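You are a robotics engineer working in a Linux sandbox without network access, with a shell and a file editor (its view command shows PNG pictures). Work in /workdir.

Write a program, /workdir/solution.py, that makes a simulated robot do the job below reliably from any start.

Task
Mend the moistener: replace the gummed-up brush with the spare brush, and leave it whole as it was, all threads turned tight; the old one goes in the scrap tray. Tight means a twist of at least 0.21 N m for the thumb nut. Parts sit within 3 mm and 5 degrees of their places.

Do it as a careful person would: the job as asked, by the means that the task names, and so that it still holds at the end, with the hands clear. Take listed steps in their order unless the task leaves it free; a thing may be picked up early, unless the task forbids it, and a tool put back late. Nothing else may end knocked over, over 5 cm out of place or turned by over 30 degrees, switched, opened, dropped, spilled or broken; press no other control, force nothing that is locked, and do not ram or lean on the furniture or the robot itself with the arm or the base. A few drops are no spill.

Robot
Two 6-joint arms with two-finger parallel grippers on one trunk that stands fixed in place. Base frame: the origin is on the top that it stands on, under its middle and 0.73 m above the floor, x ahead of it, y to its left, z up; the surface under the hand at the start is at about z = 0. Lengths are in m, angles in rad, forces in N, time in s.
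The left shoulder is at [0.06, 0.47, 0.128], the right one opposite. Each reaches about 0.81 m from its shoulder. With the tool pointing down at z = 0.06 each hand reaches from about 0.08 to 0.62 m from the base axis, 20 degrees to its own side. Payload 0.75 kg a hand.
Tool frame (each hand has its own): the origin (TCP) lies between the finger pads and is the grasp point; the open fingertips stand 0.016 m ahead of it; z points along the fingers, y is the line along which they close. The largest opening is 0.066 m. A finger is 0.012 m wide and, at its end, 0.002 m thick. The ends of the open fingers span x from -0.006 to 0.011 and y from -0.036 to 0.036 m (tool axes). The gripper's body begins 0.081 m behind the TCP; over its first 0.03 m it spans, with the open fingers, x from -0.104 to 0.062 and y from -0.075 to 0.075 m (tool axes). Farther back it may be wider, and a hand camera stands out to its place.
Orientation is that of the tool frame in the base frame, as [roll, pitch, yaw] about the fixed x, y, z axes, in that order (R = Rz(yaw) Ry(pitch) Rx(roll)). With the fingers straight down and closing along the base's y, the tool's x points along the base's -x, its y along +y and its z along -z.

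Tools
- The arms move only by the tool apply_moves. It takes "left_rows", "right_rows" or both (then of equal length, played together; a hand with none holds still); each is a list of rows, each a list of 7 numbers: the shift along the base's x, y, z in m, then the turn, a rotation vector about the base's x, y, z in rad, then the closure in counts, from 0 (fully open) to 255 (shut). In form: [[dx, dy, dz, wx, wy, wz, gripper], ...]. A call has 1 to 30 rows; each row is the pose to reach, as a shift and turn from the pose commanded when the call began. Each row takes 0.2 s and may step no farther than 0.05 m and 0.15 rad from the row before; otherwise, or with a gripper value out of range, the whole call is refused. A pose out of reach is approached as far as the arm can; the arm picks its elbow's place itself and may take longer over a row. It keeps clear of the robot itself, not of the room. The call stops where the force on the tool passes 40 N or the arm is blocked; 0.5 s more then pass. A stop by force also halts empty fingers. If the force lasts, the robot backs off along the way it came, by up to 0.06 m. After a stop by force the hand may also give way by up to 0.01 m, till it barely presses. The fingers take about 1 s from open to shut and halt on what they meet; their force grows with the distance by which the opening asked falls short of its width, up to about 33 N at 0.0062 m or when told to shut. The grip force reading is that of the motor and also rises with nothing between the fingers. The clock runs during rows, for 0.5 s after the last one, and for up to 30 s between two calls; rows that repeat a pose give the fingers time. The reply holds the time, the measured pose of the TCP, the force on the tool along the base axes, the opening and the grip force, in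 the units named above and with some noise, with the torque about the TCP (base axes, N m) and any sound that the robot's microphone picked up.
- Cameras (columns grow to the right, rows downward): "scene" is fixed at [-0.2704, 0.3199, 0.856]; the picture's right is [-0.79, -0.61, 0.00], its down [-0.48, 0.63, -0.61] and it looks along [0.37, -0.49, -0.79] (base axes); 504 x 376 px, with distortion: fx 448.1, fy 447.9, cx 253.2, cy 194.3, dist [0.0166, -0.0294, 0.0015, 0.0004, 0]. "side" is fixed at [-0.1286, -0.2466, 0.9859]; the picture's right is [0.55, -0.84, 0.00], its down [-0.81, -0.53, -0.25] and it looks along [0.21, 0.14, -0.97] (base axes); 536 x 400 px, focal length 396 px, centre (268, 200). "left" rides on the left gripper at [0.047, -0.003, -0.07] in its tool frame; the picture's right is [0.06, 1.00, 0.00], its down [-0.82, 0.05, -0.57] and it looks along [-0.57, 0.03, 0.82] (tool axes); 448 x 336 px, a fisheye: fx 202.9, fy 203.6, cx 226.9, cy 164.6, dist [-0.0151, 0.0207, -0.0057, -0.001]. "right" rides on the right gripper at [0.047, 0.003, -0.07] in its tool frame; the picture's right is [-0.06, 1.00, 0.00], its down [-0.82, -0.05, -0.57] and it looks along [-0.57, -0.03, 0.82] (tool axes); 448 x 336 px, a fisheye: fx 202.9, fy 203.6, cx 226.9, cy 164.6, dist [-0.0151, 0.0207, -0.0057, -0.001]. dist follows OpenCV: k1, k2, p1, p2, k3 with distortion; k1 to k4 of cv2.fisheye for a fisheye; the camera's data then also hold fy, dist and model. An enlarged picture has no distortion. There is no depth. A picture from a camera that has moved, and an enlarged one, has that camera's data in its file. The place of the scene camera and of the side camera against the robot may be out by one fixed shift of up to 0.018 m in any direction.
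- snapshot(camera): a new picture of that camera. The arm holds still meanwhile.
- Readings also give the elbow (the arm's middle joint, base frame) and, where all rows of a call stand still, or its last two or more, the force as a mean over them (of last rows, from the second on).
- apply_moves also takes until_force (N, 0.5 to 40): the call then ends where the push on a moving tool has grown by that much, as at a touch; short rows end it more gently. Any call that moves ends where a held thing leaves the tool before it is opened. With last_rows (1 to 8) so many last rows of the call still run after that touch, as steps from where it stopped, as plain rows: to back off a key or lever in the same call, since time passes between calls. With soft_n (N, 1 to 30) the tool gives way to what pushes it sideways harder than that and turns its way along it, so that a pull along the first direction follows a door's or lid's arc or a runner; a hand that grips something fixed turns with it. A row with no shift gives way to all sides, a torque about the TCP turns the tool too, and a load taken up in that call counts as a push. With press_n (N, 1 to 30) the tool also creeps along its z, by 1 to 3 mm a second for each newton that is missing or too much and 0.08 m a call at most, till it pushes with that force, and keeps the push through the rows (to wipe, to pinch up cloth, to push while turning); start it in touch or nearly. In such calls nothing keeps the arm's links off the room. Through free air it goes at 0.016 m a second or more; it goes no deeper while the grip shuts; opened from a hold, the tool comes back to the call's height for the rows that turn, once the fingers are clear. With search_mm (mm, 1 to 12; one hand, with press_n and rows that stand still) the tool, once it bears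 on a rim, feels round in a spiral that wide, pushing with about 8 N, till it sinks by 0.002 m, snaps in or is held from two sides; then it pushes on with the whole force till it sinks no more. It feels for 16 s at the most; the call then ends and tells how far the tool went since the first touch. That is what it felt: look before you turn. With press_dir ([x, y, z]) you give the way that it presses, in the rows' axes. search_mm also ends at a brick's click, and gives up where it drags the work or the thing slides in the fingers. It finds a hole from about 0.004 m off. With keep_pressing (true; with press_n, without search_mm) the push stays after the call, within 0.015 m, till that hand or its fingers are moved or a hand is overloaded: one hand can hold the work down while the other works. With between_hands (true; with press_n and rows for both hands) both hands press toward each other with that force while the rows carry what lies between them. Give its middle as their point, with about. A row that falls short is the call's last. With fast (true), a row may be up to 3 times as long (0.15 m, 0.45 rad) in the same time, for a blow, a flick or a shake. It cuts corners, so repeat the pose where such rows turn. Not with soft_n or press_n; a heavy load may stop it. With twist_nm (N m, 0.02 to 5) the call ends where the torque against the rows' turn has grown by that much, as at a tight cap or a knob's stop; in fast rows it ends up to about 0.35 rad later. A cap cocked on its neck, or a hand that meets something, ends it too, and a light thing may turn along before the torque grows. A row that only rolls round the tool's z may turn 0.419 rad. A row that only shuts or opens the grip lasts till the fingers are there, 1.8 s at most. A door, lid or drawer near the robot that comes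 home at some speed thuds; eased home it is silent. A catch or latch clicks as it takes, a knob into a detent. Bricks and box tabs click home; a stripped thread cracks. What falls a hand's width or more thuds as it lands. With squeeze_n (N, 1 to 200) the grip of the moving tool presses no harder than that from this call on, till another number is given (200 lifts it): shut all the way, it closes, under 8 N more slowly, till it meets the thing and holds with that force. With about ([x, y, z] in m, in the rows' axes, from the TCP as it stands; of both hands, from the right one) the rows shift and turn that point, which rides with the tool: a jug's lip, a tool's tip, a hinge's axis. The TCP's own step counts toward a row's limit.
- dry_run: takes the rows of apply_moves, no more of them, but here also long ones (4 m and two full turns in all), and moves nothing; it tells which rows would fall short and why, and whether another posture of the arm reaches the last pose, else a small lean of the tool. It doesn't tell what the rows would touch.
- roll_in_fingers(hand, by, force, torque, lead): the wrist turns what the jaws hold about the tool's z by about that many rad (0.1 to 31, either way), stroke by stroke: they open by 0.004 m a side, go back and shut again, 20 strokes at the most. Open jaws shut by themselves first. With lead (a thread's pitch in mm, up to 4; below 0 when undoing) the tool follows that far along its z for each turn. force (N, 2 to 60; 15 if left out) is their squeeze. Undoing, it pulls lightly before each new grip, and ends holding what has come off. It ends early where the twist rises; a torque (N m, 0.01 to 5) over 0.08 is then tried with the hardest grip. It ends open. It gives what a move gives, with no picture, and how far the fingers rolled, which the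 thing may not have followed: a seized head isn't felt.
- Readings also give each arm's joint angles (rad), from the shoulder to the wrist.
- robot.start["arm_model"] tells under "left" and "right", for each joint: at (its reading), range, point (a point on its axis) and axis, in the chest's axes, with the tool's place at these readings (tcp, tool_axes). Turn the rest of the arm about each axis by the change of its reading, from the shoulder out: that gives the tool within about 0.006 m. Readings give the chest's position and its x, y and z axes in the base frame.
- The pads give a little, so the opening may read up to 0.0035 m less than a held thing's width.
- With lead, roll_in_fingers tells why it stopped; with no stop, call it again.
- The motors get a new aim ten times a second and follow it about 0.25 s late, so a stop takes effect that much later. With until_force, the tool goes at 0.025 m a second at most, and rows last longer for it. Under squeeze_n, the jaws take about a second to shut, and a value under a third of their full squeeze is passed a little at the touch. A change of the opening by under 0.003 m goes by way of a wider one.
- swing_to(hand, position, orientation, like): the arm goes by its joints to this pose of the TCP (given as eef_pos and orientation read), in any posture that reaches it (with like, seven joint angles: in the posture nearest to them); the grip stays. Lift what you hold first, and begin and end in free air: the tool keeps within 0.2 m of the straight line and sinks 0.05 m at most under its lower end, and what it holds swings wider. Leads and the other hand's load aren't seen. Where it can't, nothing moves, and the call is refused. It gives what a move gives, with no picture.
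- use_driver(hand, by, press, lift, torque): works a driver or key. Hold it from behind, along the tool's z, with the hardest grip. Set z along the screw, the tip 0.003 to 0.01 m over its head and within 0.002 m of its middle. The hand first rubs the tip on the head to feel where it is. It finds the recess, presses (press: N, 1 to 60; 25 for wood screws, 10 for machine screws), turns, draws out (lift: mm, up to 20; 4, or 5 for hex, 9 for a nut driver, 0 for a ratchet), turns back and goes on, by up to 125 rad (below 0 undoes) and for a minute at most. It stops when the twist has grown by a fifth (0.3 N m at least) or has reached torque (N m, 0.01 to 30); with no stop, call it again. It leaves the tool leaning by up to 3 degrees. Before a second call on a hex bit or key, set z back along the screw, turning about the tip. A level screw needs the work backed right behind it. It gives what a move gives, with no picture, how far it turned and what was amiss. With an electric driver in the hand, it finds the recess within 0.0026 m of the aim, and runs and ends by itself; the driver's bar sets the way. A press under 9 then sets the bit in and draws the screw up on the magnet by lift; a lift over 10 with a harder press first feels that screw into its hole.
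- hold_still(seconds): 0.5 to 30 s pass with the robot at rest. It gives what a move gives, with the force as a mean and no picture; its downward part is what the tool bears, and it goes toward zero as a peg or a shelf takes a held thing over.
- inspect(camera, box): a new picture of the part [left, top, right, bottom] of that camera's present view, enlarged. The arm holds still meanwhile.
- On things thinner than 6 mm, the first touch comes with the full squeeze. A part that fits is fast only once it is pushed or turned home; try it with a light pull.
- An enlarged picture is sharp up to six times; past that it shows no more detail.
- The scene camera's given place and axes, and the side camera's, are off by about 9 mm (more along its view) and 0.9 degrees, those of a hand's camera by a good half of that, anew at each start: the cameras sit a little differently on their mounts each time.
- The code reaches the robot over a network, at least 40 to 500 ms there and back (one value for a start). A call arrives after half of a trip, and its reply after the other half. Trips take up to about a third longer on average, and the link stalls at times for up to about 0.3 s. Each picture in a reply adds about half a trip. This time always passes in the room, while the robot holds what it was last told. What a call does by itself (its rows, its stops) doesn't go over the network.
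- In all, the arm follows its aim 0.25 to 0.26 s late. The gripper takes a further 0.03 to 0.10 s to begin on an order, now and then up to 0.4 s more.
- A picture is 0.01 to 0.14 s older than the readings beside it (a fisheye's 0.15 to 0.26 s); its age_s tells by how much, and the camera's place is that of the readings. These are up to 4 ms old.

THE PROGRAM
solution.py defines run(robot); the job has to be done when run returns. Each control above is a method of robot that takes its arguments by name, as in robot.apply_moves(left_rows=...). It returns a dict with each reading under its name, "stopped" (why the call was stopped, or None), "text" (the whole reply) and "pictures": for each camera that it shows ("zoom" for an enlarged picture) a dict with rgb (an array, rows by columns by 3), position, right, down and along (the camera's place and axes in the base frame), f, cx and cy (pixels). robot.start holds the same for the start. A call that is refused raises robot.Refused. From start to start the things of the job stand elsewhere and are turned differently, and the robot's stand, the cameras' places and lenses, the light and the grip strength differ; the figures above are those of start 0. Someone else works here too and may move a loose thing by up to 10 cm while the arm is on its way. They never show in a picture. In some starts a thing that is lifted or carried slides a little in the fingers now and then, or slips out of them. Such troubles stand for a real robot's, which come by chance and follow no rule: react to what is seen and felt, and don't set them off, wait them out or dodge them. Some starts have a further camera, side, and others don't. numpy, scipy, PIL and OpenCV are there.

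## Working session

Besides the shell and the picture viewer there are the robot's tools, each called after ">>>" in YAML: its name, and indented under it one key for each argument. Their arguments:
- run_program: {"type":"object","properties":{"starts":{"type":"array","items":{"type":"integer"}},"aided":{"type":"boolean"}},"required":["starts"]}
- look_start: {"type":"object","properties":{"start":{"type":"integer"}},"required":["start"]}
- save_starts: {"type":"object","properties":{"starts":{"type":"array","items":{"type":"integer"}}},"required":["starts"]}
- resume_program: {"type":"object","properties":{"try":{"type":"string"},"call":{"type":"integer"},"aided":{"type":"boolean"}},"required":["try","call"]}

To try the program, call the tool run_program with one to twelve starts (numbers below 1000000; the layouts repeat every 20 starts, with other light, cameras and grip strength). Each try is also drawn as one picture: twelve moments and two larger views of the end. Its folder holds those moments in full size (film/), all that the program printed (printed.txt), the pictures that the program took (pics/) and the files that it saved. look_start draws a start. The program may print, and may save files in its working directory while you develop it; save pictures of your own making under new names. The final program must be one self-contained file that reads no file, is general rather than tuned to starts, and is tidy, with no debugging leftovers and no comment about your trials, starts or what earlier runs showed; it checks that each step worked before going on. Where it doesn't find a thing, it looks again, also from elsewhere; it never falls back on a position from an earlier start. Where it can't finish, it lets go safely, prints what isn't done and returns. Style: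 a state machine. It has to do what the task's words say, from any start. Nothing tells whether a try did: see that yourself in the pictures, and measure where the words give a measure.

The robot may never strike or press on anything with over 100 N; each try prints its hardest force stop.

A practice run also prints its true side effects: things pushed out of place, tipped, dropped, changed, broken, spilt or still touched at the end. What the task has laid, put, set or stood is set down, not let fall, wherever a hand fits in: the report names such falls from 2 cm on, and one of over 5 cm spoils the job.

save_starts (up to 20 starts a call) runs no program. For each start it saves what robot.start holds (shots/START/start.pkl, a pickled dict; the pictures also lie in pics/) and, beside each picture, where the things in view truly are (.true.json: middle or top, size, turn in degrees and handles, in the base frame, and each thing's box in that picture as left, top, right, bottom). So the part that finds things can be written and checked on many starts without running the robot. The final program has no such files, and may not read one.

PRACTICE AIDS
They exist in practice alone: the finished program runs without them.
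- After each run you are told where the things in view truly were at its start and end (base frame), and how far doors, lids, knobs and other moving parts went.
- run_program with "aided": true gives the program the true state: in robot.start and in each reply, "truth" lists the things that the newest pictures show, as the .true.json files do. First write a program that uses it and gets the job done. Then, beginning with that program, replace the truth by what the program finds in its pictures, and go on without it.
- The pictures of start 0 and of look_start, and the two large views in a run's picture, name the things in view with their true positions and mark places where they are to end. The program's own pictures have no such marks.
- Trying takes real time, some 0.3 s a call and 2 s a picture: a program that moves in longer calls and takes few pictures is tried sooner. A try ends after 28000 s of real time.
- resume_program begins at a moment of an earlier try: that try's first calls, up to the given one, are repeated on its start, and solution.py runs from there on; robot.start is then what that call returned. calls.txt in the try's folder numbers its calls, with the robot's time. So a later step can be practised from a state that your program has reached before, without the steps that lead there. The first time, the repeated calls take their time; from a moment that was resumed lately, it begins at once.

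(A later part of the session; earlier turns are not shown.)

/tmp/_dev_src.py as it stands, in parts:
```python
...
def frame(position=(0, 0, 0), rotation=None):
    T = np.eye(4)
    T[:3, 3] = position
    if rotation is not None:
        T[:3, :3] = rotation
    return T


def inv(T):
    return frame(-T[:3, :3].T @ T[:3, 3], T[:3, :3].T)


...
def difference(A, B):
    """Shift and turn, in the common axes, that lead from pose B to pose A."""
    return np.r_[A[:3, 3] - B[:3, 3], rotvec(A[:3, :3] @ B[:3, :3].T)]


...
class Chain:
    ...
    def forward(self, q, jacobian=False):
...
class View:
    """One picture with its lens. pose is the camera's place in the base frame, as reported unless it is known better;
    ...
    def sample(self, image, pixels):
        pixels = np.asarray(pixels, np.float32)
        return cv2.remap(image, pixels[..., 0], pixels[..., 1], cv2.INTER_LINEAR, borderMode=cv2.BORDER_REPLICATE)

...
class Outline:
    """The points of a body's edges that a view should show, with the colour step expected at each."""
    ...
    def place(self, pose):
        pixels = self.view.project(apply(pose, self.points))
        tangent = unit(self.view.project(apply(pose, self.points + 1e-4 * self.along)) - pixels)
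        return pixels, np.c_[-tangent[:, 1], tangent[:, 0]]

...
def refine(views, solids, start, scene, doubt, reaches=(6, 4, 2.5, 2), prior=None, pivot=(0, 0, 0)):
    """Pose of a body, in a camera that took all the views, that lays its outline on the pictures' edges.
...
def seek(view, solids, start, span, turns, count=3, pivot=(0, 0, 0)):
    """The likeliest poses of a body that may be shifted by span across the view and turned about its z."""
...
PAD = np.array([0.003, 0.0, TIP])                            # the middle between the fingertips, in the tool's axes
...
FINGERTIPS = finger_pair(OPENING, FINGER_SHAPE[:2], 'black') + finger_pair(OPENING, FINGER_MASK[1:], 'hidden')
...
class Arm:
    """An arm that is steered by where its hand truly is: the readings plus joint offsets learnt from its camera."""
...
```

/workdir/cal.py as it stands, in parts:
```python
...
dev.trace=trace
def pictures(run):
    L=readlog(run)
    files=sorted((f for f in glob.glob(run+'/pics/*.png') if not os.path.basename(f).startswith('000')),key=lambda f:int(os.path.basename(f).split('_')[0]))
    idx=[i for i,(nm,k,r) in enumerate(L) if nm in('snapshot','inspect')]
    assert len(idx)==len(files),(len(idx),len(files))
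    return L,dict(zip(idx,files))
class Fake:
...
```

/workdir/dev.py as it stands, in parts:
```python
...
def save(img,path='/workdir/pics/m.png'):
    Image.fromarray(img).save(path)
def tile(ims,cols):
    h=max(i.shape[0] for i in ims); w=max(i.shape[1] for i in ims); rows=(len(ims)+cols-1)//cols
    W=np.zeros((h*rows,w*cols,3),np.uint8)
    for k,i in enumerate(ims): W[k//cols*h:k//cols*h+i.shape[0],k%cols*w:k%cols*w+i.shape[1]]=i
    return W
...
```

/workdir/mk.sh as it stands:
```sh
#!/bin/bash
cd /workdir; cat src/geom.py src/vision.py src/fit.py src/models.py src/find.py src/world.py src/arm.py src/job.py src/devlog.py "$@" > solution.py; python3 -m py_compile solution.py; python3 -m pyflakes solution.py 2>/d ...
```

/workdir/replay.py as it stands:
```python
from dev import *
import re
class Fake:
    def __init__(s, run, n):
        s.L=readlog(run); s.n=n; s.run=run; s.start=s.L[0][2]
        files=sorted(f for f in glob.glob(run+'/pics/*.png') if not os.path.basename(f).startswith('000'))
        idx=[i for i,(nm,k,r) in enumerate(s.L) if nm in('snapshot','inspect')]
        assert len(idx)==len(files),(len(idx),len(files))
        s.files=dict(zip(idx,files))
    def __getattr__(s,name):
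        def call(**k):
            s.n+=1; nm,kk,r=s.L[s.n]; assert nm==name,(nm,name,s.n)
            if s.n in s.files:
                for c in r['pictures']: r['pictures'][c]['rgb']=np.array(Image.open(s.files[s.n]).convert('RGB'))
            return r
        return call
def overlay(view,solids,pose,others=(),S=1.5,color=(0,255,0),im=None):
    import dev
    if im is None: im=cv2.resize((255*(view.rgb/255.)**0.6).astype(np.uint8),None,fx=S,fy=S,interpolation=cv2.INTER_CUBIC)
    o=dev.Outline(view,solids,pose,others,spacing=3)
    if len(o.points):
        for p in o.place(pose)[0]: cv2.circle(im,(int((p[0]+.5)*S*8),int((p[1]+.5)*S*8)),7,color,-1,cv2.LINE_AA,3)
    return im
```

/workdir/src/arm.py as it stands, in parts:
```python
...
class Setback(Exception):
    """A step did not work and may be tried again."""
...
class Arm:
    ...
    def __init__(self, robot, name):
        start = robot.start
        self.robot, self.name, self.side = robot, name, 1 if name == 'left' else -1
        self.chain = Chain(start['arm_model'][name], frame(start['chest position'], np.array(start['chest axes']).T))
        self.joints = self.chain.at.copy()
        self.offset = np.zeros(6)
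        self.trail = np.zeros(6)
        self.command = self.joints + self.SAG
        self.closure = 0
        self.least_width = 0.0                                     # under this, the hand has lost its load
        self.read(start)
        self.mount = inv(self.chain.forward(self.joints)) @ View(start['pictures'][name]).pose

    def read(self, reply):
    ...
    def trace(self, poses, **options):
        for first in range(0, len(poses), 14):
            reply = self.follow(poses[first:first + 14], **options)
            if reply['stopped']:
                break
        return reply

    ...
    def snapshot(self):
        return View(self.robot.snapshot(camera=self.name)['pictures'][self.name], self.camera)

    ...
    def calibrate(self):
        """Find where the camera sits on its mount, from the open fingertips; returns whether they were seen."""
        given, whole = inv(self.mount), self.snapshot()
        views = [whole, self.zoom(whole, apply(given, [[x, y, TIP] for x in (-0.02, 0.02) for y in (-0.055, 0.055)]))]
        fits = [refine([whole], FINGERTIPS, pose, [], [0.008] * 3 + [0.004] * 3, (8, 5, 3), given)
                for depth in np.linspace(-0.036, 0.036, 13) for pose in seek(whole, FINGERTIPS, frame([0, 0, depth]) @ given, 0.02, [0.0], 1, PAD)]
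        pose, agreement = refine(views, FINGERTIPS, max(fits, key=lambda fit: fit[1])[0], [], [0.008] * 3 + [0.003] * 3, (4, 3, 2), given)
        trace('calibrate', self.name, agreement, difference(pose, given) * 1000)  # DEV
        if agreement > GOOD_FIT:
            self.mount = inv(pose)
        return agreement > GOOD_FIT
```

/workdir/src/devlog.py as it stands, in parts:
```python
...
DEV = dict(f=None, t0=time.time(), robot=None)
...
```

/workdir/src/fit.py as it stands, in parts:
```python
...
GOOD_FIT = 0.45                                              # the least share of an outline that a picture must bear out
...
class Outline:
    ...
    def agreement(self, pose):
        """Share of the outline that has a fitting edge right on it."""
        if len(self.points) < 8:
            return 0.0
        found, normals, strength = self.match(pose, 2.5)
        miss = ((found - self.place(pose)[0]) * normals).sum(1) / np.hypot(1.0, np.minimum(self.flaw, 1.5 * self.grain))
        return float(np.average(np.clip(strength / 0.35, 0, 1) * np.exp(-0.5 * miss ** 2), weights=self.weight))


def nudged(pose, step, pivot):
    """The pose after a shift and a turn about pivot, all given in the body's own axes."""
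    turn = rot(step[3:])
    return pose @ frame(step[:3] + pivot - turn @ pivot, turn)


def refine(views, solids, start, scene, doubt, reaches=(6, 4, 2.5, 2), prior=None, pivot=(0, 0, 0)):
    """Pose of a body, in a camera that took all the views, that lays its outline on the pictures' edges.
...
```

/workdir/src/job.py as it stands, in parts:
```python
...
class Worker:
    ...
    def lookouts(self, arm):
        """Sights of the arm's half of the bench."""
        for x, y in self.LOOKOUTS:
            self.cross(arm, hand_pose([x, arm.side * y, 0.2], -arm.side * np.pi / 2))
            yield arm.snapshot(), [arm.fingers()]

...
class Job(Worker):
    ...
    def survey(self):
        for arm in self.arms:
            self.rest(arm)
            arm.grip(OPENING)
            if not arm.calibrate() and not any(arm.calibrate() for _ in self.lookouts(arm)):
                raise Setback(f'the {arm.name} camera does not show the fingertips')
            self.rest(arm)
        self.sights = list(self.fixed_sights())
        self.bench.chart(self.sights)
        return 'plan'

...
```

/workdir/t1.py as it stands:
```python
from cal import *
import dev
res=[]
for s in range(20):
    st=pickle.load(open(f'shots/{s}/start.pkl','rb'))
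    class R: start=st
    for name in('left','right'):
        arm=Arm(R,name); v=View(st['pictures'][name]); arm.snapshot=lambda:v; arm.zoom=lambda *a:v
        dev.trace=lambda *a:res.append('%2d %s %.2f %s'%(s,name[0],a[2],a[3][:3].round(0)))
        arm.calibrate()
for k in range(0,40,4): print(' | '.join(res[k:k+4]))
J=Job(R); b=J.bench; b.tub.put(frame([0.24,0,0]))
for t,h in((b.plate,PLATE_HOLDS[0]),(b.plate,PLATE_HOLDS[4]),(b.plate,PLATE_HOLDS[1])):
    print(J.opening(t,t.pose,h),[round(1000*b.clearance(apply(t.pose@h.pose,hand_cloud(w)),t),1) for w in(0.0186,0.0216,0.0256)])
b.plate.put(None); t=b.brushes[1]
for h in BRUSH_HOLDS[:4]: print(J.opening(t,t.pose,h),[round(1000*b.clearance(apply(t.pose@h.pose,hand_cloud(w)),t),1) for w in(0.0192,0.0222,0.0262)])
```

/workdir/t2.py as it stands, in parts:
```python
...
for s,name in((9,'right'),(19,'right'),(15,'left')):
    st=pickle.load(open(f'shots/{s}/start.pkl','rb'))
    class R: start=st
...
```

```bash
cd /workdir && cat > t3.py <<'EOF'
from cal import *
import dev
ims=[]
def band(view,pose):
    o=Outline(view,FINGERTIPS,pose)
    if len(o.points)<8: return 0
    pix,nor=o.place(pose)
    out=np.sign(o.step.mean(1))[:,None]*nor
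    light=lambda d:view.sample(view.log,(pix+d*out)[:,None])[:,0].mean(-1)-view.bench.mean()
    return [np.round(np.mean(light(d)>-0.6),2) for d in(-2,2,4)]
for s in range(20):
    st=pickle.load(open(f'shots/{s}/start.pkl','rb'))
    class R: start=st
    for name in('left','right'):
        arm=Arm(R,name); whole=View(st['pictures'][name]); given=inv(arm.mount)
        fits = [refine([whole], FINGERTIPS, pose, [], [0.008] * 3 + [0.004] * 3, (8, 5, 3), given)
                for depth in np.linspace(-0.036, 0.036, 13) for pose in seek(whole, FINGERTIPS, frame([0, 0, depth]) @ given, 0.02, [0.0], 1, PAD)]
        fits.sort(key=lambda f:-f[1]); u=[]
        for p,a in fits:
            if all(np.linalg.norm(p[:3,3]-q[:3,3])>0.003 for q,_ in u): u.append((p,a))
        print(s,name[0],' | '.join('%.2f %s %s'%(a,(difference(p,given)[:3]*1000).round(0),band(whole,p)) for p,a in u[:3]).replace('np.float64',''))
        if (s,name) in((5,'right'),(15,'left'),(0,'left')):
            for p,a in u[:3]: ims.append(overlay(whole,FINGERTIPS,p,S=3)[350:750,300:1050])
save(tile(ims,3))
EOF
python3 t3.py
```

```text
0 l 0.89 [-2.  0.  1.] [(0.0), (0.74), (0.68)] | 0.86 [ -1.   6. -18.] [(0.0), (0.45), (0.41)] | 0.65 [-4.  3. -8.] [(0.2), (0.52), (0.45)]
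0 r 0.89 [ 0. -0.  4.] [(0.0), (0.91), (0.86)] | 0.78 [  0.   6. -15.] [(0.0), (0.4), (0.42)] | 0.62 [-2.  2. -6.] [(0.27), (0.68), (0.64)]
1 l 0.89 [ 3. -3. -2.] [(0.0), (0.87), (0.95)] | 0.78 [  3.   3. -21.] [(0.0), (0.47), (0.52)] | 0.65 [  1.  -1. -11.] [(0.19), (0.68), (0.76)]
1 r 0.90 [-4. -1.  4.] [(0.0), (0.96), (0.99)] | 0.78 [ -4.   4. -14.] [(0.0), (0.46), (0.48)] | 0.65 [-6.  1. -6.] [(0.23), (0.71), (0.73)]
2 l 0.89 [-3. -4.  1.] [(0.0), (0.87), (0.96)] | 0.79 [ -3.   2. -18.] [(0.0), (0.47), (0.51)] | 0.67 [-6. -1. -9.] [(0.18), (0.73), (0.76)]
2 r 0.93 [-0.  2.  0.] [(0.0), (0.9), (0.89)] | 0.86 [ -0.   7. -19.] [(0.0), (0.45), (0.46)] | 0.67 [-3.  3. -9.] [(0.24), (0.67), (0.7)]
3 l 0.92 [-0.  3. -3.] [(0.0), (0.79), (0.79)] | 0.82 [ -0.   8. -21.] [(0.0), (0.41), (0.39)] | 0.69 [ -3.   4. -11.] [(0.14), (0.57), (0.62)]
3 r 0.83 [ 1. -3. -2.] [(0.0), (0.82), (0.89)] | 0.72 [  0.   3. -21.] [(0.01), (0.47), (0.48)] | 0.61 [ -2.   0. -12.] [(0.22), (0.64), (0.69)]
4 l 0.89 [  2.   1. -10.] [(0.0), (0.95), (1.0)] | 0.66 [ -1.   3. -19.] [(0.19), (0.71), (0.74)] | 0.65 [  2.   6. -29.] [(0.09), (0.49), (0.49)]
4 r 0.81 [-1. -5. -1.] [(0.0), (0.82), (0.9)] | 0.65 [ -4.  -2. -12.] [(0.11), (0.62), (0.71)] | 0.64 [ -1.   1. -20.] [(0.01), (0.43), (0.53)]
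5 l 0.89 [ 6.  1. -8.] [(0.0), (0.89), (0.92)] | 0.76 [  6.   6. -26.] [(0.0), (0.48), (0.49)] | 0.64 [  3.   3. -16.] [(0.2), (0.68), (0.76)]
5 r 0.86 [ -1.   0. -16.] [(0.0), (0.84), (0.92)] | 0.65 [ -1.   6. -34.] [(0.02), (0.47), (0.51)] | 0.61 [ -4.   3. -26.] [(0.23), (0.64), (0.7)]
6 l 0.82 [-1. -2. -7.] [(0.0), (0.76), (0.81)] | 0.76 [ -1.   5. -26.] [(0.0), (0.35), (0.4)] | 0.75 [ 4. -4.  8.] [(0.24), (0.75), (0.76)]
6 r 0.98 [-5.  3. 11.] [(0.0), (1.0), (1.0)] | 0.89 [-5.  8. -8.] [(0.0), (0.48), (0.48)] | 0.68 [-7.  5.  0.] [(0.23), (0.73), (0.73)]
7 l 0.92 [ 0.  0. -3.] [(0.0), (0.91), (0.92)] | 0.78 [  1.   6. -21.] [(0.01), (0.47), (0.47)] | 0.68 [ -2.   2. -12.] [(0.22), (0.7), (0.73)]
7 r 0.94 [-2.  2.  1.] [(0.0), (0.92), (0.93)] | 0.88 [ -2.   7. -18.] [(0.0), (0.47), (0.47)] | 0.72 [-7. -1. 18.] [(0.36), (0.84), (0.84)]
8 l 0.80 [-1. -1. -4.] [(0.0), (0.86), (0.95)] | 0.67 [ -0.   5. -23.] [(0.08), (0.48), (0.5)] | 0.66 [ -3.   1. -13.] [(0.16), (0.65), (0.71)]
8 r 0.93 [0. 0. 3.] [(0.0), (0.96), (0.94)] | 0.81 [  0.   6. -16.] [(0.0), (0.44), (0.44)] | 0.70 [ 3.  2. -6.] [(0.12), (0.68), (0.68)]
9 l 0.93 [ 0.  1. -9.] [(0.0), (0.93), (0.98)] | 0.81 [  0.   7. -28.] [(0.0), (0.47), (0.48)] | 0.64 [ -3.   3. -18.] [(0.23), (0.7), (0.76)]
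9 r 0.91 [ 2. -1.  3.] [(0.0), (0.85), (0.83)] | 0.84 [  1.   5. -17.] [(0.0), (0.44), (0.46)] | 0.66 [-1.  1. -7.] [(0.24), (0.68), (0.67)]
10 l 0.88 [10. -0. -2.] [(0.0), (0.92), (0.95)] | 0.71 [ 10.   5. -21.] [(0.04), (0.5), (0.5)] | 0.66 [ 8.  2. -9.] [(0.13), (0.69), (0.74)]
10 r 0.92 [-0.  5. -2.] [(0.0), (0.84), (0.86)] | 0.81 [ -0.  10. -21.] [(0.0), (0.48), (0.48)] | 0.69 [ -3.   7. -11.] [(0.24), (0.68), (0.68)]
11 l 0.89 [ 3. -3.  4.] [(0.0), (0.92), (0.96)] | 0.80 [  3.   3. -15.] [(0.0), (0.45), (0.45)] | 0.70 [ 1. -1. -5.] [(0.05), (0.65), (0.7)]
11 r 0.90 [-6.  2.  5.] [(0.0), (1.0), (1.0)] | 0.86 [-3.  4. -3.] [(0.0), (0.74), (0.74)] | 0.67 [ -4.   8. -17.] [(0.0), (0.45), (0.45)]
12 l 0.92 [-5.  1. -1.] [(0.0), (0.9), (0.92)] | 0.76 [ -4.   7. -19.] [(0.0), (0.42), (0.4)] | 0.68 [-3. -1.  8.] [(0.31), (0.94), (0.97)]
12 r 0.97 [5. 4. 4.] [(0.0), (0.9), (0.87)] | 0.88 [  5.   9. -15.] [(0.0), (0.48), (0.47)] | 0.65 [ 2.  5. -4.] [(0.25), (0.72), (0.68)]
13 l 0.93 [-4. -4.  4.] [(0.0), (0.93), (1.0)] | 0.86 [ -4.   2. -16.] [(0.0), (0.48), (0.49)] | 0.67 [-7. -2. -7.] [(0.2), (0.7), (0.74)]
13 r 0.86 [ 1. -4. -6.] [(0.0), (0.78), (0.86)] | 0.70 [  0.   3. -25.] [(0.01), (0.47), (0.54)] | 0.63 [ -2.  -1. -16.] [(0.18), (0.61), (0.71)]
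14 l 0.98 [-2.  1. -2.] [(0.0), (0.96), (0.93)] | 0.75 [ -2.   7. -21.] [(0.0), (0.48), (0.48)] | 0.73 [-1.  0.  3.] [(0.28), (0.99), (0.96)]
14 r 0.94 [ 3.  3. -4.] [(0.0), (0.8), (0.82)] | 0.82 [  2.   8. -23.] [(0.0), (0.35), (0.37)] | 0.69 [ 2.  2. -1.] [(0.25), (0.79), (0.81)]
15 l 0.66 [ -3.  -1. -18.] [(0.0), (0.53), (0.62)] | 0.58 [ -2.   6. -37.] [(0.01), (0.3), (0.33)] | 0.52 [ -6.   2. -28.] [(0.07), (0.45), (0.56)]
15 r 0.80 [ -2.  -4. -11.] [(0.0), (0.76), (0.84)] | 0.62 [-1. -5. -8.] [(0.25), (0.76), (0.83)] | 0.60 [ -2.   3. -31.] [(0.0), (0.4), (0.47)]
16 l 0.89 [ 2. -2. -5.] [(0.0), (0.86), (0.93)] | 0.71 [  2.   4. -24.] [(0.0), (0.49), (0.53)] | 0.67 [ -1.  -0. -14.] [(0.2), (0.69), (0.75)]
16 r 0.98 [ 2.  1. -1.] [(0.0), (0.93), (0.93)] | 0.88 [  2.   6. -20.] [(0.0), (0.46), (0.47)] | 0.65 [ -1.   3. -10.] [(0.25), (0.66), (0.67)]
17 l 0.90 [-3. -2. -1.] [(0.0), (0.94), (0.97)] | 0.85 [ -3.   4. -20.] [(0.0), (0.47), (0.48)] | 0.65 [ -6.   1. -11.] [(0.22), (0.73), (0.75)]
17 r 0.89 [ 6. -1. -1.] [(0.0), (0.93), (0.96)] | 0.80 [  6.   5. -20.] [(0.01), (0.47), (0.47)] | 0.61 [ 3.  0. -9.] [(0.26), (0.69), (0.73)]
18 l 0.99 [-5.  1.  9.] [(0.0), (0.95), (0.95)] | 0.87 [ -4.   6. -10.] [(0.0), (0.45), (0.45)] | 0.69 [-7.  3. -1.] [(0.23), (0.71), (0.71)]
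18 r 0.89 [-5. -2.  0.] [(0.0), (0.86), (0.9)] | 0.74 [-2.  0. -9.] [(0.01), (0.69), (0.72)] | 0.72 [ -5.   3. -19.] [(0.11), (0.5), (0.5)]
19 l 0.90 [-7.  5. -3.] [(0.0), (0.86), (0.88)] | 0.82 [ -6.  10. -22.] [(0.0), (0.41), (0.44)] | 0.71 [ -9.   7. -13.] [(0.16), (0.65), (0.6)]
19 r 0.87 [ 1. -2. -4.] [(0.0), (0.86), (0.89)] | 0.86 [  1.   4. -23.] [(0.0), (0.49), (0.5)] | 0.65 [ -2.   0. -14.] [(0.2), (0.67), (0.72)]
```

```bash
cd /workdir && python3 - <<'EOF'
import re
p='src/fit.py'; s=open(p).read()
s=s.replace('''        return float(np.average(np.clip(strength / 0.35, 0, 1) * np.exp(-0.5 * miss ** 2), weights=self.weight))
''','''        return float(np.average(np.clip(strength / 0.35, 0, 1) * np.exp(-0.5 * miss ** 2), weights=self.weight))

    def backlit(self, pose):
        """Share of a dark body's outline that has the light bench right outside it."""
        if len(self.points) < 8:
            return 0.0
        pixels, normals = self.place(pose)
        outside = pixels + 2.5 * np.sign(self.step.mean(1))[:, None] * normals
        return np.mean(self.view.sample(self.view.log, outside[:, None]).mean(-1) > self.view.bench.mean() - 0.6)
''')
open(p,'w').write(s)
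p='src/arm.py'; s=open(p).read()
old=s[s.index("        pose, agreement = refine(views, FINGERTIPS, max(fits"):]
new='''        best = max(fits, key=lambda fit: fit[1] + Outline(whole, FINGERTIPS, fit[0]).backlit(fit[0]))[0]
        pose, agreement = refine(views, FINGERTIPS, best, [], [0.008] * 3 + [0.003] * 3, (4, 3, 2), given)
        merit = (agreement + Outline(whole, FINGERTIPS, pose).backlit(pose)) / 2
        trace('calibrate', self.name, agreement, difference(pose, given) * 1000, merit)  # DEV
        if merit > self.mount_merit:
            self.mount, self.mount_merit = inv(pose), merit
        return merit
'''
s=s.replace(old,new)
s=s.replace('''        """Find where the camera sits on its mount, from the open fingertips; returns whether they were seen."""
        given, whole = inv(self.mount), self.snapshot()''','''        """Find where the camera sits on its mount, from the open fingertips; returns how clearly they showed, 0 to 1."""
        given, whole = inv(self.given_mount), self.snapshot()''')
s=s.replace('''        self.mount = inv(self.chain.forward(self.joints)) @ View(start['pictures'][name]).pose
''','''        self.mount = self.given_mount = inv(self.chain.forward(self.joints)) @ View(start['pictures'][name]).pose
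        self.mount_merit = 0.0
''')
open(p,'w').write(s)
p='src/job.py'; s=open(p).read()
s=s.replace('''            if not arm.calibrate() and not any(arm.calibrate() for _ in self.lookouts(arm)):
                raise Setback(f'the {arm.name} camera does not show the fingertips')
''','''            if arm.calibrate() < 0.72 and not any(arm.calibrate() >= 0.72 for _ in self.lookouts(arm)) and arm.mount_merit < GOOD_FIT:
                raise Setback(f'the {arm.name} camera does not show the fingertips')
''')
open(p,'w').write(s)
EOF
sed -i "s/res.append('%2d %s %.2f %s'%(s,name\[0\],a\[2\],a\[3\]\[:3\].round(0)))/res.append('%2d %s %.2f %.2f %s'%(s,name[0],a[2],a[4],a[3][:3].round(0)))/" t1.py; python3 t1.py; ./mk.sh
```

```text
 0 l 0.89 0.80 [-2.  0.  1.] |  0 r 0.86 0.87 [ 1. -0.  4.] |  1 l 0.88 0.90 [ 3. -3. -2.] |  1 r 0.90 0.94 [-4. -1.  4.]
 2 l 0.89 0.90 [-3. -4.  1.] |  2 r 0.93 0.92 [-0.  2.  0.] |  3 l 0.91 0.85 [-0.  3. -3.] |  3 r 0.83 0.83 [ 1. -3. -2.]
 4 l 0.88 0.92 [  2.   1. -10.] |  4 r 0.80 0.82 [-1. -5. -1.] |  5 l 0.89 0.90 [ 6.  1. -8.] |  5 r 0.86 0.86 [ -1.   0. -16.]
 6 l 0.82 0.79 [-1. -1. -7.] |  6 r 0.98 0.99 [-5.  3. 11.] |  7 l 0.92 0.92 [ 0.  0. -3.] |  7 r 0.94 0.93 [-2.  2.  1.]
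 8 l 0.80 0.84 [-1. -1. -4.] |  8 r 0.92 0.94 [0. 0. 3.] |  9 l 0.93 0.94 [ 0.  1. -9.] |  9 r 0.90 0.87 [ 2. -1.  3.]
10 l 0.87 0.91 [10. -0. -2.] | 10 r 0.92 0.88 [-0.  5. -2.] | 11 l 0.89 0.91 [ 3. -3.  4.] | 11 r 0.85 0.93 [-6.  1.  5.]
12 l 0.91 0.91 [-5.  1. -1.] | 12 r 0.97 0.93 [5. 4. 4.] | 13 l 0.93 0.94 [-4. -4.  4.] | 13 r 0.85 0.84 [ 1. -4. -6.]
14 l 0.98 0.97 [-2.  1. -2.] | 14 r 0.93 0.88 [ 2.  3. -4.] | 15 l 0.48 0.61 [ 2. -3. -6.] | 15 r 0.80 0.80 [ -2.  -4. -12.]
16 l 0.88 0.88 [ 2. -2. -5.] | 16 r 0.98 0.95 [ 2.  1. -1.] | 17 l 0.90 0.92 [-3. -2. -1.] | 17 r 0.87 0.91 [ 6. -1. -1.]
18 l 0.99 0.97 [-5.  1.  9.] | 18 r 0.87 0.87 [-5. -2.  0.] | 19 l 0.90 0.88 [-7.  5. -3.] | 19 r 0.87 0.88 [ 1. -2. -4.]
0.0186 [np.float64(3.0), np.float64(1.5), np.float64(-0.4)]
0.0186 [np.float64(3.0), np.float64(1.5), np.float64(-0.4)]
0.0186 [np.float64(2.7), np.float64(1.5), np.float64(0.2)]
0.019200000000000002 [np.float64(3.3), np.float64(1.8), np.float64(1.5)]
0.019200000000000002 [np.float64(3.3), np.float64(1.8), np.float64(0.0)]
0.0222 [np.float64(1.7), np.float64(1.7), np.float64(-0.2)]
0.019200000000000002 [np.float64(1.6), np.float64(0.1), np.float64(-1.0)]
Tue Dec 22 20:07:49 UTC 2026
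```

```bash
cd /workdir && cat > t4.py <<'EOF'
from cal import *
import dev
ims=[]
run='runs/016_start15'
R=Fake(run,0)
snaps=[i for i,(nm,k,r) in enumerate(R.L) if nm=='inspect'][:5]
for i in snaps:
    name=R.L[i][1]['camera']; arm=Arm(R,name); arm.read([r for _,_,r in R.L[:i] if name+"_orientation" in r][-1]); R.n=i-2
    arm.calibrate(); R.n=i-2
    w=arm.snapshot(); z=View(R.inspect()['pictures']['zoom'],arm.camera,w)
    ims.append(overlay(w,FINGERTIPS,inv(arm.mount),S=1.3))
save(tile(ims,3))
EOF
python3 t4.py
```

```text
calibrate left 0.6012906310414889 [ -2.4413  -1.0228 -18.0372   0.2413  -0.0063   0.5584] 0.6714786488540778
calibrate left 0.6744052759305924 [ -2.5605  -1.0076 -18.0773  -0.0987  -0.3255   0.4232] 0.6872026379652962
calibrate left 0.6903790327844482 [ -2.6196  -0.8    -18.1688   0.0361  -0.4958   1.0271] 0.7434946011379868
calibrate left 0.7158136523123084 [ -2.5577  -0.8157 -18.253   -0.0708  -0.4673   0.883 ] 0.7689237753086966
calibrate left 0.5856588409929028 [ -2.4249  -1.1211 -18.0206   0.2669   0.0013   0.6527] 0.684496087163118
```

View /workdir/pics/m.png

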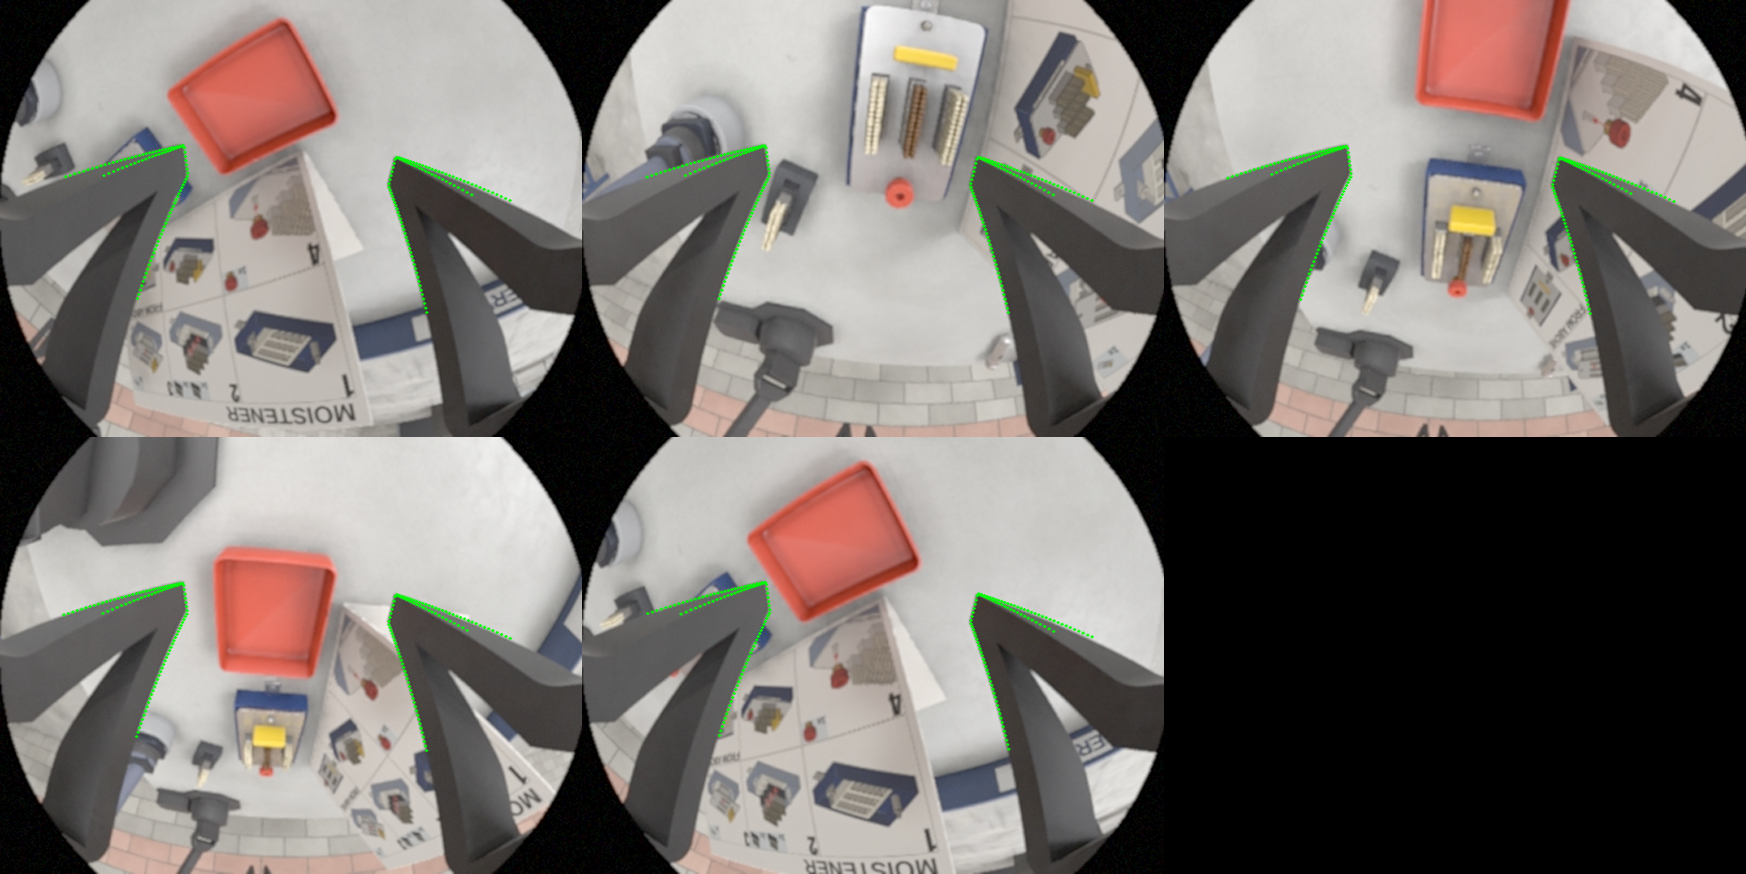

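>>> run_program:
  starts: [1,2,6,7,15,14]
  aided: true

```text
start 1: the program ran to its end; ended at 645 s after 542 calls; force stops 0; side effects: none; picture: runs/017_start1/film.png
truly, at the start (base frame, m): clean brush middle [0.258, -0.05, 0.044], turned -90.0 degrees; spare brush middle [0.299, -0.267, 0.042], turned -61.0 degrees; clean brush middle [0.322, -0.05, 0.044], turned -90.0 degrees; keeper plate middle [0.29, -0.05, 0.056], turned -90.0 degrees; thumb nut middle [0.29, -0.126, 0.055], turned -90.0 degrees; gummed-up brush middle [0.29, -0.05, 0.044], turned -90.0 degrees; wet scrap top [0.28, 0.19, 0.004], turned -90.0 degrees; scrap tray middle [0.28, 0.19, 0.02], turned -90.0 degrees; brush stand middle [0.299, -0.267, 0.01], turned -61.0 degrees; leaflet middle [0.619, -0.145, 0.133], turned -77.0 degrees
truly, at the end (base frame, m): clean brush middle [0.258, -0.05, 0.044], turned -90.0 degrees; spare brush middle [0.29, -0.05, 0.044], turned -90.0 degrees; clean brush middle [0.322, -0.05, 0.044], turned -90.0 degrees; keeper plate middle [0.29, -0.05, 0.056], turned -90.0 degrees; thumb nut middle [0.29, -0.126, 0.055], turned -62.0 degrees; gummed-up brush middle [0.28, 0.184, 0.04], turned -90.0 degrees; wet scrap top [0.28, 0.19, 0.004], turned -90.0 degrees; brush stand middle [0.299, -0.267, 0.01], turned -61.0 degrees; scrap tray middle [0.28, 0.19, 0.02], turned -90.0 degrees; leaflet middle [0.619, -0.145, 0.133], turned -77.0 degrees
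The moistener is mended.
calls 542 real 786 {}

start 2: the program ran to its end; ended at 670 s after 562 calls; force stops 0; side effects: none; picture: runs/017_start2/film.png
truly, at the start (base frame, m): clean brush middle [0.208, 0.05, 0.044], turned -90.0 degrees; spare brush middle [0.358, -0.159, 0.042], turned -76.0 degrees; clean brush middle [0.272, 0.05, 0.044], turned -90.0 degrees; keeper plate middle [0.24, 0.05, 0.056], turned -90.0 degrees; thumb nut middle [0.24, -0.026, 0.055], turned -90.0 degrees; gummed-up brush middle [0.24, 0.05, 0.044], turned -90.0 degrees; wet scrap top [0.23, 0.29, 0.004], turned -90.0 degrees; brush stand middle [0.358, -0.159, 0.01], turned -76.0 degrees; scrap tray middle [0.23, 0.29, 0.02], turned -90.0 degrees; leaflet middle [0.589, -0.022, 0.133], turned -80.0 degrees
truly, at the end (base frame, m): clean brush middle [0.208, 0.05, 0.044], turned -90.0 degrees; spare brush middle [0.24, 0.05, 0.044], turned -90.0 degrees; clean brush middle [0.272, 0.05, 0.044], turned -90.0 degrees; keeper plate middle [0.24, 0.05, 0.056], turned -90.0 degrees; thumb nut middle [0.24, -0.026, 0.055], turned -106.0 degrees; gummed-up brush middle [0.23, 0.289, 0.04], turned -90.0 degrees; wet scrap top [0.23, 0.29, 0.004], turned -90.0 degrees; scrap tray middle [0.23, 0.29, 0.02], turned -90.0 degrees; brush stand middle [0.358, -0.159, 0.01], turned -76.0 degrees
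Setback in seat: the fingers missed the thumb nut.
The moistener is mended.
calls 562 real 802 {('seat', 'thumb nut'): 2}

start 6: the program ran to its end; ended at 609 s after 504 calls; force stops 0; side effects: none; picture: runs/017_start6/film.png
truly, at the start (base frame, m): clean brush middle [0.208, 0.0, 0.044], turned -90.0 degrees; spare brush middle [0.192, -0.208, 0.042], turned -106.0 degrees; clean brush middle [0.272, 0.0, 0.044], turned -90.0 degrees; keeper plate middle [0.24, 0.0, 0.056], turned -90.0 degrees; thumb nut middle [0.24, -0.076, 0.055], turned -90.0 degrees; gummed-up brush middle [0.24, 0.0, 0.044], turned -90.0 degrees; wet scrap top [0.23, 0.24, 0.004], turned -90.0 degrees; leaflet middle [0.435, -0.001, 0.133], turned -98.0 degrees; scrap tray middle [0.23, 0.24, 0.02], turned -90.0 degrees; brush stand middle [0.192, -0.208, 0.01], turned -106.0 degrees
truly, at the end (base frame, m): clean brush middle [0.208, 0.0, 0.044], turned -90.0 degrees; spare brush middle [0.24, 0.0, 0.044], turned -90.0 degrees; clean brush middle [0.272, 0.0, 0.044], turned -90.0 degrees; keeper plate middle [0.24, -0.001, 0.056], turned -90.0 degrees; thumb nut middle [0.24, -0.076, 0.055], turned -94.0 degrees; gummed-up brush middle [0.23, 0.234, 0.04], turned -89.0 degrees; wet scrap top [0.23, 0.24, 0.004], turned -90.0 degrees; scrap tray middle [0.23, 0.24, 0.02], turned -90.0 degrees; brush stand middle [0.192, -0.207, 0.01], turned -106.0 degrees; leaflet middle [0.435, -0.001, 0.133], turned -98.0 degrees
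The moistener is mended.
calls 504 real 761 {}

start 7: the program ran to its end; ended at 704 s after 539 calls; force stops 0; side effects: none; picture: runs/017_start7/film.png
truly, at the start (base frame, m): clean brush middle [0.258, 0.0, 0.044], turned -90.0 degrees; spare brush middle [0.17, -0.204, 0.042], turned -73.0 degrees; clean brush middle [0.322, 0.0, 0.044], turned -90.0 degrees; keeper plate middle [0.29, 0.0, 0.056], turned -90.0 degrees; thumb nut middle [0.29, -0.076, 0.055], turned -90.0 degrees; gummed-up brush middle [0.29, 0.0, 0.044], turned -90.0 degrees; wet scrap top [0.28, 0.24, 0.004], turned -90.0 degrees; scrap tray middle [0.28, 0.24, 0.02], turned -90.0 degrees; leaflet middle [0.529, 0.041, 0.133], turned -76.0 degrees; brush stand middle [0.17, -0.204, 0.01], turned -73.0 degrees
truly, at the end (base frame, m): clean brush middle [0.258, 0.0, 0.044], turned -90.0 degrees; spare brush middle [0.29, -0.001, 0.044], turned -90.0 degrees; clean brush middle [0.322, 0.0, 0.044], turned -90.0 degrees; keeper plate middle [0.29, 0.0, 0.056], turned -90.0 degrees; thumb nut middle [0.29, -0.076, 0.055], turned -147.0 degrees; gummed-up brush middle [0.279, 0.239, 0.04], turned -90.0 degrees; wet scrap top [0.28, 0.24, 0.004], turned -90.0 degrees; scrap tray middle [0.28, 0.24, 0.02], turned -90.0 degrees; brush stand middle [0.17, -0.205, 0.01], turned -73.0 degrees
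The moistener is mended.
calls 539 real 826 {}

start 15: the program ran to its end; ended at 875 s after 598 calls; force stops 0; side effects: none; picture: runs/017_start15/film.png
truly, at the start (base frame, m): clean brush middle [0.208, 0.05, 0.044], turned -90.0 degrees; spare brush middle [0.105, -0.088, 0.042], turned -111.0 degrees; clean brush middle [0.272, 0.05, 0.044], turned -90.0 degrees; keeper plate middle [0.24, 0.05, 0.056], turned -90.0 degrees; thumb nut middle [0.24, -0.026, 0.055], turned -90.0 degrees; gummed-up brush middle [0.24, 0.05, 0.044], turned -90.0 degrees; wet scrap top [0.23, 0.29, 0.004], turned -90.0 degrees; leaflet middle [0.421, 0.104, 0.133], turned -86.0 degrees; scrap tray middle [0.23, 0.29, 0.02], turned -90.0 degrees; brush stand middle [0.105, -0.088, 0.01], turned -111.0 degrees
truly, at the end (base frame, m): clean brush middle [0.208, 0.05, 0.044], turned -90.0 degrees; spare brush middle [0.24, 0.049, 0.044], turned 90.0 degrees; clean brush middle [0.272, 0.05, 0.044], turned -90.0 degrees; keeper plate middle [0.239, 0.049, 0.056], turned -90.0 degrees; thumb nut middle [0.24, -0.026, 0.055], turned -99.0 degrees; gummed-up brush middle [0.23, 0.287, 0.04], turned -90.0 degrees; wet scrap top [0.23, 0.29, 0.004], turned -90.0 degrees; scrap tray middle [0.23, 0.29, 0.02], turned -90.0 degrees; leaflet middle [0.421, 0.104, 0.133], turned -86.0 degrees; brush stand middle [0.105, -0.087, 0.01], turned -111.0 degrees
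The moistener is mended.
calls 598 real 1036 {}

start 14: the program ran to its end; ended at 720 s after 533 calls; force stops 0; side effects: none; picture: runs/017_start14/film.png
truly, at the start (base frame, m): clean brush middle [0.258, 0.0, 0.044], turned -90.0 degrees; spare brush middle [0.144, -0.13, 0.042], turned -74.0 degrees; clean brush middle [0.322, 0.0, 0.044], turned -90.0 degrees; keeper plate middle [0.29, 0.0, 0.056], turned -90.0 degrees; thumb nut middle [0.29, -0.076, 0.055], turned -90.0 degrees; gummed-up brush middle [0.29, 0.0, 0.044], turned -90.0 degrees; wet scrap top [0.28, 0.24, 0.004], turned -90.0 degrees; leaflet middle [0.47, 0.132, 0.133], turned -86.0 degrees; scrap tray middle [0.28, 0.24, 0.02], turned -90.0 degrees; brush stand middle [0.144, -0.13, 0.01], turned -74.0 degrees
truly, at the end (base frame, m): clean brush middle [0.258, 0.0, 0.044], turned -90.0 degrees; spare brush middle [0.29, 0.0, 0.044], turned -90.0 degrees; clean brush middle [0.322, 0.0, 0.044], turned -90.0 degrees; keeper plate middle [0.29, 0.0, 0.056], turned -90.0 degrees; thumb nut middle [0.29, -0.076, 0.055], turned -65.0 degrees; gummed-up brush middle [0.28, 0.238, 0.04], turned -90.0 degrees; wet scrap top [0.28, 0.24, 0.004], turned -90.0 degrees; scrap tray middle [0.28, 0.24, 0.02], turned -90.0 degrees; brush stand middle [0.144, -0.13, 0.01], turned -74.0 degrees; leaflet middle [0.47, 0.132, 0.133], turned -86.0 degrees
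The moistener is mended.
calls 533 real 841 {}
```

```bash
cd /workdir && grep -h -v -E "feel" runs/017_start2/trace.txt | cut -c1-170; grep -H twist runs/017_*/trace.txt | cut -c1-250
```

```text
0 == survey real 0 cpu 0
4 calibrate left 0.82 [-3.  -4.   1.5  0.3 -0.4  1.1] 0.846
9 calibrate right 0.907 [-0.1  1.6  0.8 -0.2 -0.1 -2.2] 0.891
11 == search_moistener real 18 cpu 2
12 candidate moistener 0.438 [0.252 0.036 0.003] -0.00197 0.00602
17 confirm moistener 0.863 [0.247 0.065 0.028] 0.0303 0.0625 [(np.float64(1.07), np.float64(0.06)), (np.float64(0.2), np.float64(0.03)), (np.float64(0.1), np.float64(0.03
17 == sweep real 34 cpu 7
21 saw moistener 0.868 [-0.381  0.508 -0.274] [-3.3 -2.3 -0.9]
34 saw moistener 0.905 [-18.3 -11.5   4.7] [ 24.9 111.9 -13.1]
42 == search_tray real 77 cpu 11
44 candidate scrap tray 0.58 [ 0.248  0.275 -0.015] -0.0031 0.0166
48 confirm scrap tray 0.801 [0.23  0.293 0.01 ] 3.14 0.0174 [(1.16, np.float64(0.02)), (1.13, np.float64(0.02)), (1.13, np.float64(0.01))]
48      truth [0.23, 0.29, 0.02] -90 0
48 == search_stand real 97 cpu 16
50 candidate brush stand 0.904 [ 0.362 -0.163 -0.007] 0.251 0.0364
54 confirm brush stand 0.705 [ 0.372 -0.151  0.012] -2.9 0.0293 [(1.06, np.float64(0.03)), (1.06, np.float64(0.03)), (1.06, np.float64(0.03))]
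54      truth [0.358, -0.159, 0.01] -76 0
54 == undo_nut_nut real 116 cpu 23
59 saw moistener 0.901 [0.8 3.2 1.6] [ 3.4 12.4  5.4]
63 saw moistener 0.783 [-0.174  0.706 -0.114] [-1.8  1.5  1.9]
66 stroke 5.23 0.0265 43 
74 stroke 5.23 0.0266 44.1 
81 stroke 5.23 0.0264 45.1 
87 stroke 5.22 0.0265 46.2 
93 stroke 5.23 0.0267 47.2 
99 stroke 5.23 0.0262 48.2 
105 stroke 5.22 0.0267 49.3 
112 stroke 5.22 0.0267 50 
118 saw thumb nut 0.783 [ 0.2 -0.1  1.7] [ 0.1 -1.5 -0.3]
118 == park_nut real 225 cpu 25
123 saw thumb nut 0.791 [-0.104  0.047  0.179] [-0.7 -2.6  0.9]
131 set down -1.99
133 == park_plate real 247 cpu 26
133 chose keeper plate left 0 0.534 [0.39 0.03 0.  ] -0.00197 0
140 saw moistener 0.893 [-1.   1.3 -0.7] [-4.8 -0.6  2.1]
143 saw moistener 0.877 [0.255 0.049 0.079] [ 0.7  3.1 -0.1]
154 took keeper plate 0.0116 [-0.173  0.11  -0.442] [ 0.1 -1.1 -2.7]
160 saw keeper plate 0.85 [-0.341  0.004 -0.967] [ 7.5  5.7 -3.5]
164 saw keeper plate 0.876 [0.1 0.1 4.2] [-10.2   2.9   2. ]
170 set down 2.53
172 == scrap_gummed-up real 293 cpu 29
172 chose gummed-up brush left 0 0.0532 [ 0.23   0.293 -0.006] 3.14 0.0174
177 saw moistener 0.79 [ 0.497 -0.811  0.672] [-3.6  1.9 -2.5]
180 saw moistener 0.752 [0.295 0.039 0.808] [-2.3 -1.7  1.6]
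191 took gummed-up brush 0.0119 [ 0.659 -0.432  0.008] [3.3 2.9 3.2]
197 saw gummed-up brush 0.71 [ 0.2 -0.1  7.6] [ 0.3 -2.6  5.8]
200 saw scrap tray 0.871 [1.3 1.6 2.3] [  0.8 -13.1  -0.7]
203 saw gummed-up brush 0.74 [-0.204 -0.002  0.141] [ 3.9 -4.7 -4.3]
208 set down 4.85
210 == seat_spare real 334 cpu 31
210 chose spare brush right 1 0.197 [0.246 0.055 0.008] -0.00197 0
218 saw moistener 0.811 [-0.9 -1.3 -0.9] [  2.1 -15.3  -3.5]
223 saw brush stand 0.799 [1.7 0.7 1.6] [-4.5 35.8 -5.6]
226 saw brush stand 0.795 [ 0.1  1.2 -1.3] [1.5 1.1 1.7]
241 took spare brush 0.0119 [-0.033 -0.518 -0.407] [ 3.1  0.7 -0.1]
247 saw spare brush 0.765 [-0.5  0.   2.3] [ 6.  -3.6 -4.5]
251 saw moistener 0.798 [ 0.222 -0.583  0.464] [11.   2.   0.5]
253 saw spare brush 0.689 [-0.5 -0.2  1.6] [ 1.9 10.4 -1. ]
266 saw moistener 0.625 [0.4 1.4 0.4] [-0.2 -0.4  3.2]
268 saw spare brush 0.704 [-0.3  0.3  1.2] [1.7 3.2 1.3]
278 saw spare brush 0.744 [ 0.167  0.002 -0.86 ] [ 2.6 13.8  0.1]
278 inserted [  0.7   3.   17.3   7.  -13.6   4.5]
284 saw moistener 0.819 [-0.265  0.489 -0.136] [-6.   0.1 -1.1]
286 saw spare brush 0.717 [ 0.211  0.083 -0.409] [-1.2 13.1  2.3]
303 saw moistener 0.816 [0.1 2.1 0.2] [-1.7 -1.5 -0.6]
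305 saw spare brush 0.646 [-0.173 -0.066  0.47 ] [ 2.4 -2.5  2.6]
321 saw spare brush 0.751 [ 0.1 -0.2 -1.1] [-1.9  4.6 -2.2]
321 inserted [-1.   1.1 -3.   2.1  2.7  2.6]
325 saw moistener 0.735 [ 0.613  0.244 -0.7  ] [-5.3  3.6 -0.1]
327 saw spare brush 0.803 [-0.795 -0.461 -0.917] [ 0.2 -8.2  2.2]
327 == seat_plate real 468 cpu 37
327 chose keeper plate left 0 0.0859 [0.246 0.055 0.038] -0.00197 0
335 saw moistener 0.773 [-1.2  0.8 -1.8] [ 0.9 -0.2  2.4]
339 saw keeper plate 0.839 [-0.7 -0.  -1.2] [ 9.   8.9 -5.1]
342 saw keeper plate 0.853 [0.639 0.021 0.46 ] [-1.  -2.6  1.6]
353 took keeper plate 0.0114 [-0.6 -0.1 -2. ] [-1.5  0.2 -0.1]
360 saw keeper plate 0.746 [-0.098  0.071 -0.224] [ 1.2 -0.9  0.1]
365 saw moistener 0.73 [ 0.176 -0.351  0.051] [ 1.7 -2.6 -1. ]
367 saw keeper plate 0.844 [ 0.009 -0.027 -0.126] [-1.5  1.6 -0.3]
376 saw moistener 0.743 [-0.121  0.458 -0.438] [-3.2  3.  -4.4]
378 saw keeper plate 0.865 [ 0.084 -0.001  0.005] [-1.   0.5  1.4]
392 saw keeper plate 0.876 [-0.006  0.027  0.034] [-6.1 -0.7 -2. ]
392 inserted [ 0.9 -0.3  0.9  3.2 -0.5  4.9]
396 saw moistener 0.742 [ 0.556 -0.293  0.858] [-0.5  0.8  4.5]
398 saw keeper plate 0.923 [-0.137  0.137 -0.94 ] [3.1 1.6 0.3]
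398 == seat_nut real 552 cpu 42
398 chose thumb nut right 0 0.00851 [ 0.246 -0.021  0.05 ] 1.05 0
406 saw moistener 0.846 [ 1.6 -0.4  0.7] [-3.1 -7.  -0.6]
410 saw thumb nut 0.721 [-0.5  0.4  1.6] [ 6.   0.1 36.5]
413 saw thumb nut 0.721 [-0.283  0.903 -0.234] [  2.5   2.2 -15.1]
426 == search_nut real 587 cpu 47
429 candidate thumb nut 0.746 [ 0.179 -0.186  0.008] 0.0819 0.0714
433 confirm thumb nut 0.647 [ 0.182 -0.178  0.015] 0.389 0.0593 [(np.float64(1.03), np.float64(0.06)), (np.float64(1.03), np.float64(0.03)), (np.float64(1.01), np.float64
433      truth [0.173, -0.187, 0.013] -77 0
433 == seat_nut real 609 cpu 56
433 chose thumb nut right 0 0.0394 [ 0.246 -0.021  0.05 ] 1.05 0
438 saw moistener 0.845 [ 0.229  0.024 -0.287] [-1.7 -0.7 -1.5]
442 saw thumb nut 0.715 [-1.   1.9  0.5] [-2.6 -7.9 18.8]
445 saw thumb nut 0.71 [ 0.   1.2 -0.7] [-4.5 -5.  30. ]
456 took thumb nut 0.0267 [-0.2 -0.3 -1.6] [ 0.9 -4.9 -4.5]
461 saw thumb nut 0.712 [-1.3 -0.   5.8] [-0.9  1.5  0.6]
465 saw moistener 0.825 [-0.136 -0.005  0.262] [6.  3.6 2.1]
467 saw thumb nut 0.794 [ 0.209 -0.101 -0.011] [-0.8 -2.6  0.1]
477 saw moistener 0.828 [-0.015  0.976  0.443] [-3.6 -6.2 -0.8]
479 saw thumb nut 0.781 [ 0.15   0.061 -0.236] [-0.7 -4.2  0.1]
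496 saw thumb nut 0.747 [-0.087  0.031  0.258] [-0.6 -4.7  0. ]
496 inserted [ 0.7  1.5 -2.1 16.5 -7.2 -0.6]
500 saw moistener 0.86 [ 0.035  0.046 -0.682] [ 0.7  1.1 -0.4]
502 saw thumb nut 0.762 [ 0.2  0.3 -2.1] [ 6.   1.1 -2.3]
502 == tighten_nut real 694 cpu 64
507 saw moistener 0.774 [-1.7 -1.   0.2] [ 8.4  7.7 -1.9]
511 saw moistener 0.709 [0.2 1.3 0.6] [ 2.7 -4.4  1.2]
514 stroke -5.23 0.0271 46.9 
520 stroke -5.23 0.0269 45.8 
524 stroke -5.23 0.027 44.8 
528 stroke -5.22 0.027 43.8 
533 stroke -5.23 0.0271 42.7 
537 stroke -5.23 0.0272 42 
542 stroke -5.23 0.0276 42 
549 stroke -2.47 0.0268 42 stopped in row 9 (right hand): the torque grew by the amount asked; the commanded pose is now the measured one
555 twist stopped in row 8 (right hand): the torque grew by the amount asked; the commanded pose is now the measured one [0.31, -0.26, -0.12] 0.0262
559 saw thumb nut 0.732 [ 1.4  0.5 -2.1] [ 0.3  2.1 -0.2]
559 == finish real 799 cpu 67
runs/017_start1/trace.txt:535 twist stopped in row 16 (right hand): the torque grew by the amount asked; the commanded pose is now the measured one [0.06, -0.37, -0.1] 0.0264
runs/017_start14/trace.txt:527 twist stopped in row 7 (right hand): the torque grew by the amount asked; the commanded pose is now the measured one [-0.35, -0.01, -0.16] 0.0265
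runs/017_start15/trace.txt:591 twist stopped in row 7 (right hand): the torque grew by the amount asked; the commanded pose is now the measured one [-0.26, -0.1, -0.06] 0.0262
runs/017_start2/trace.txt:555 twist stopped in row 8 (right hand): the torque grew by the amount asked; the commanded pose is now the measured one [0.31, -0.26, -0.12] 0.0262
runs/017_start6/trace.txt:498 twist stopped in row 7 (right hand): the torque grew by the amount asked; the commanded pose is now the measured one [0.18, 0.12, -0.07] 0.0262
runs/017_start7/trace.txt:533 twist stopped in row 7 (right hand): the torque grew by the amount asked; the commanded pose is now the measured one [-0.41, 0.15, -0.15] 0.0265
```

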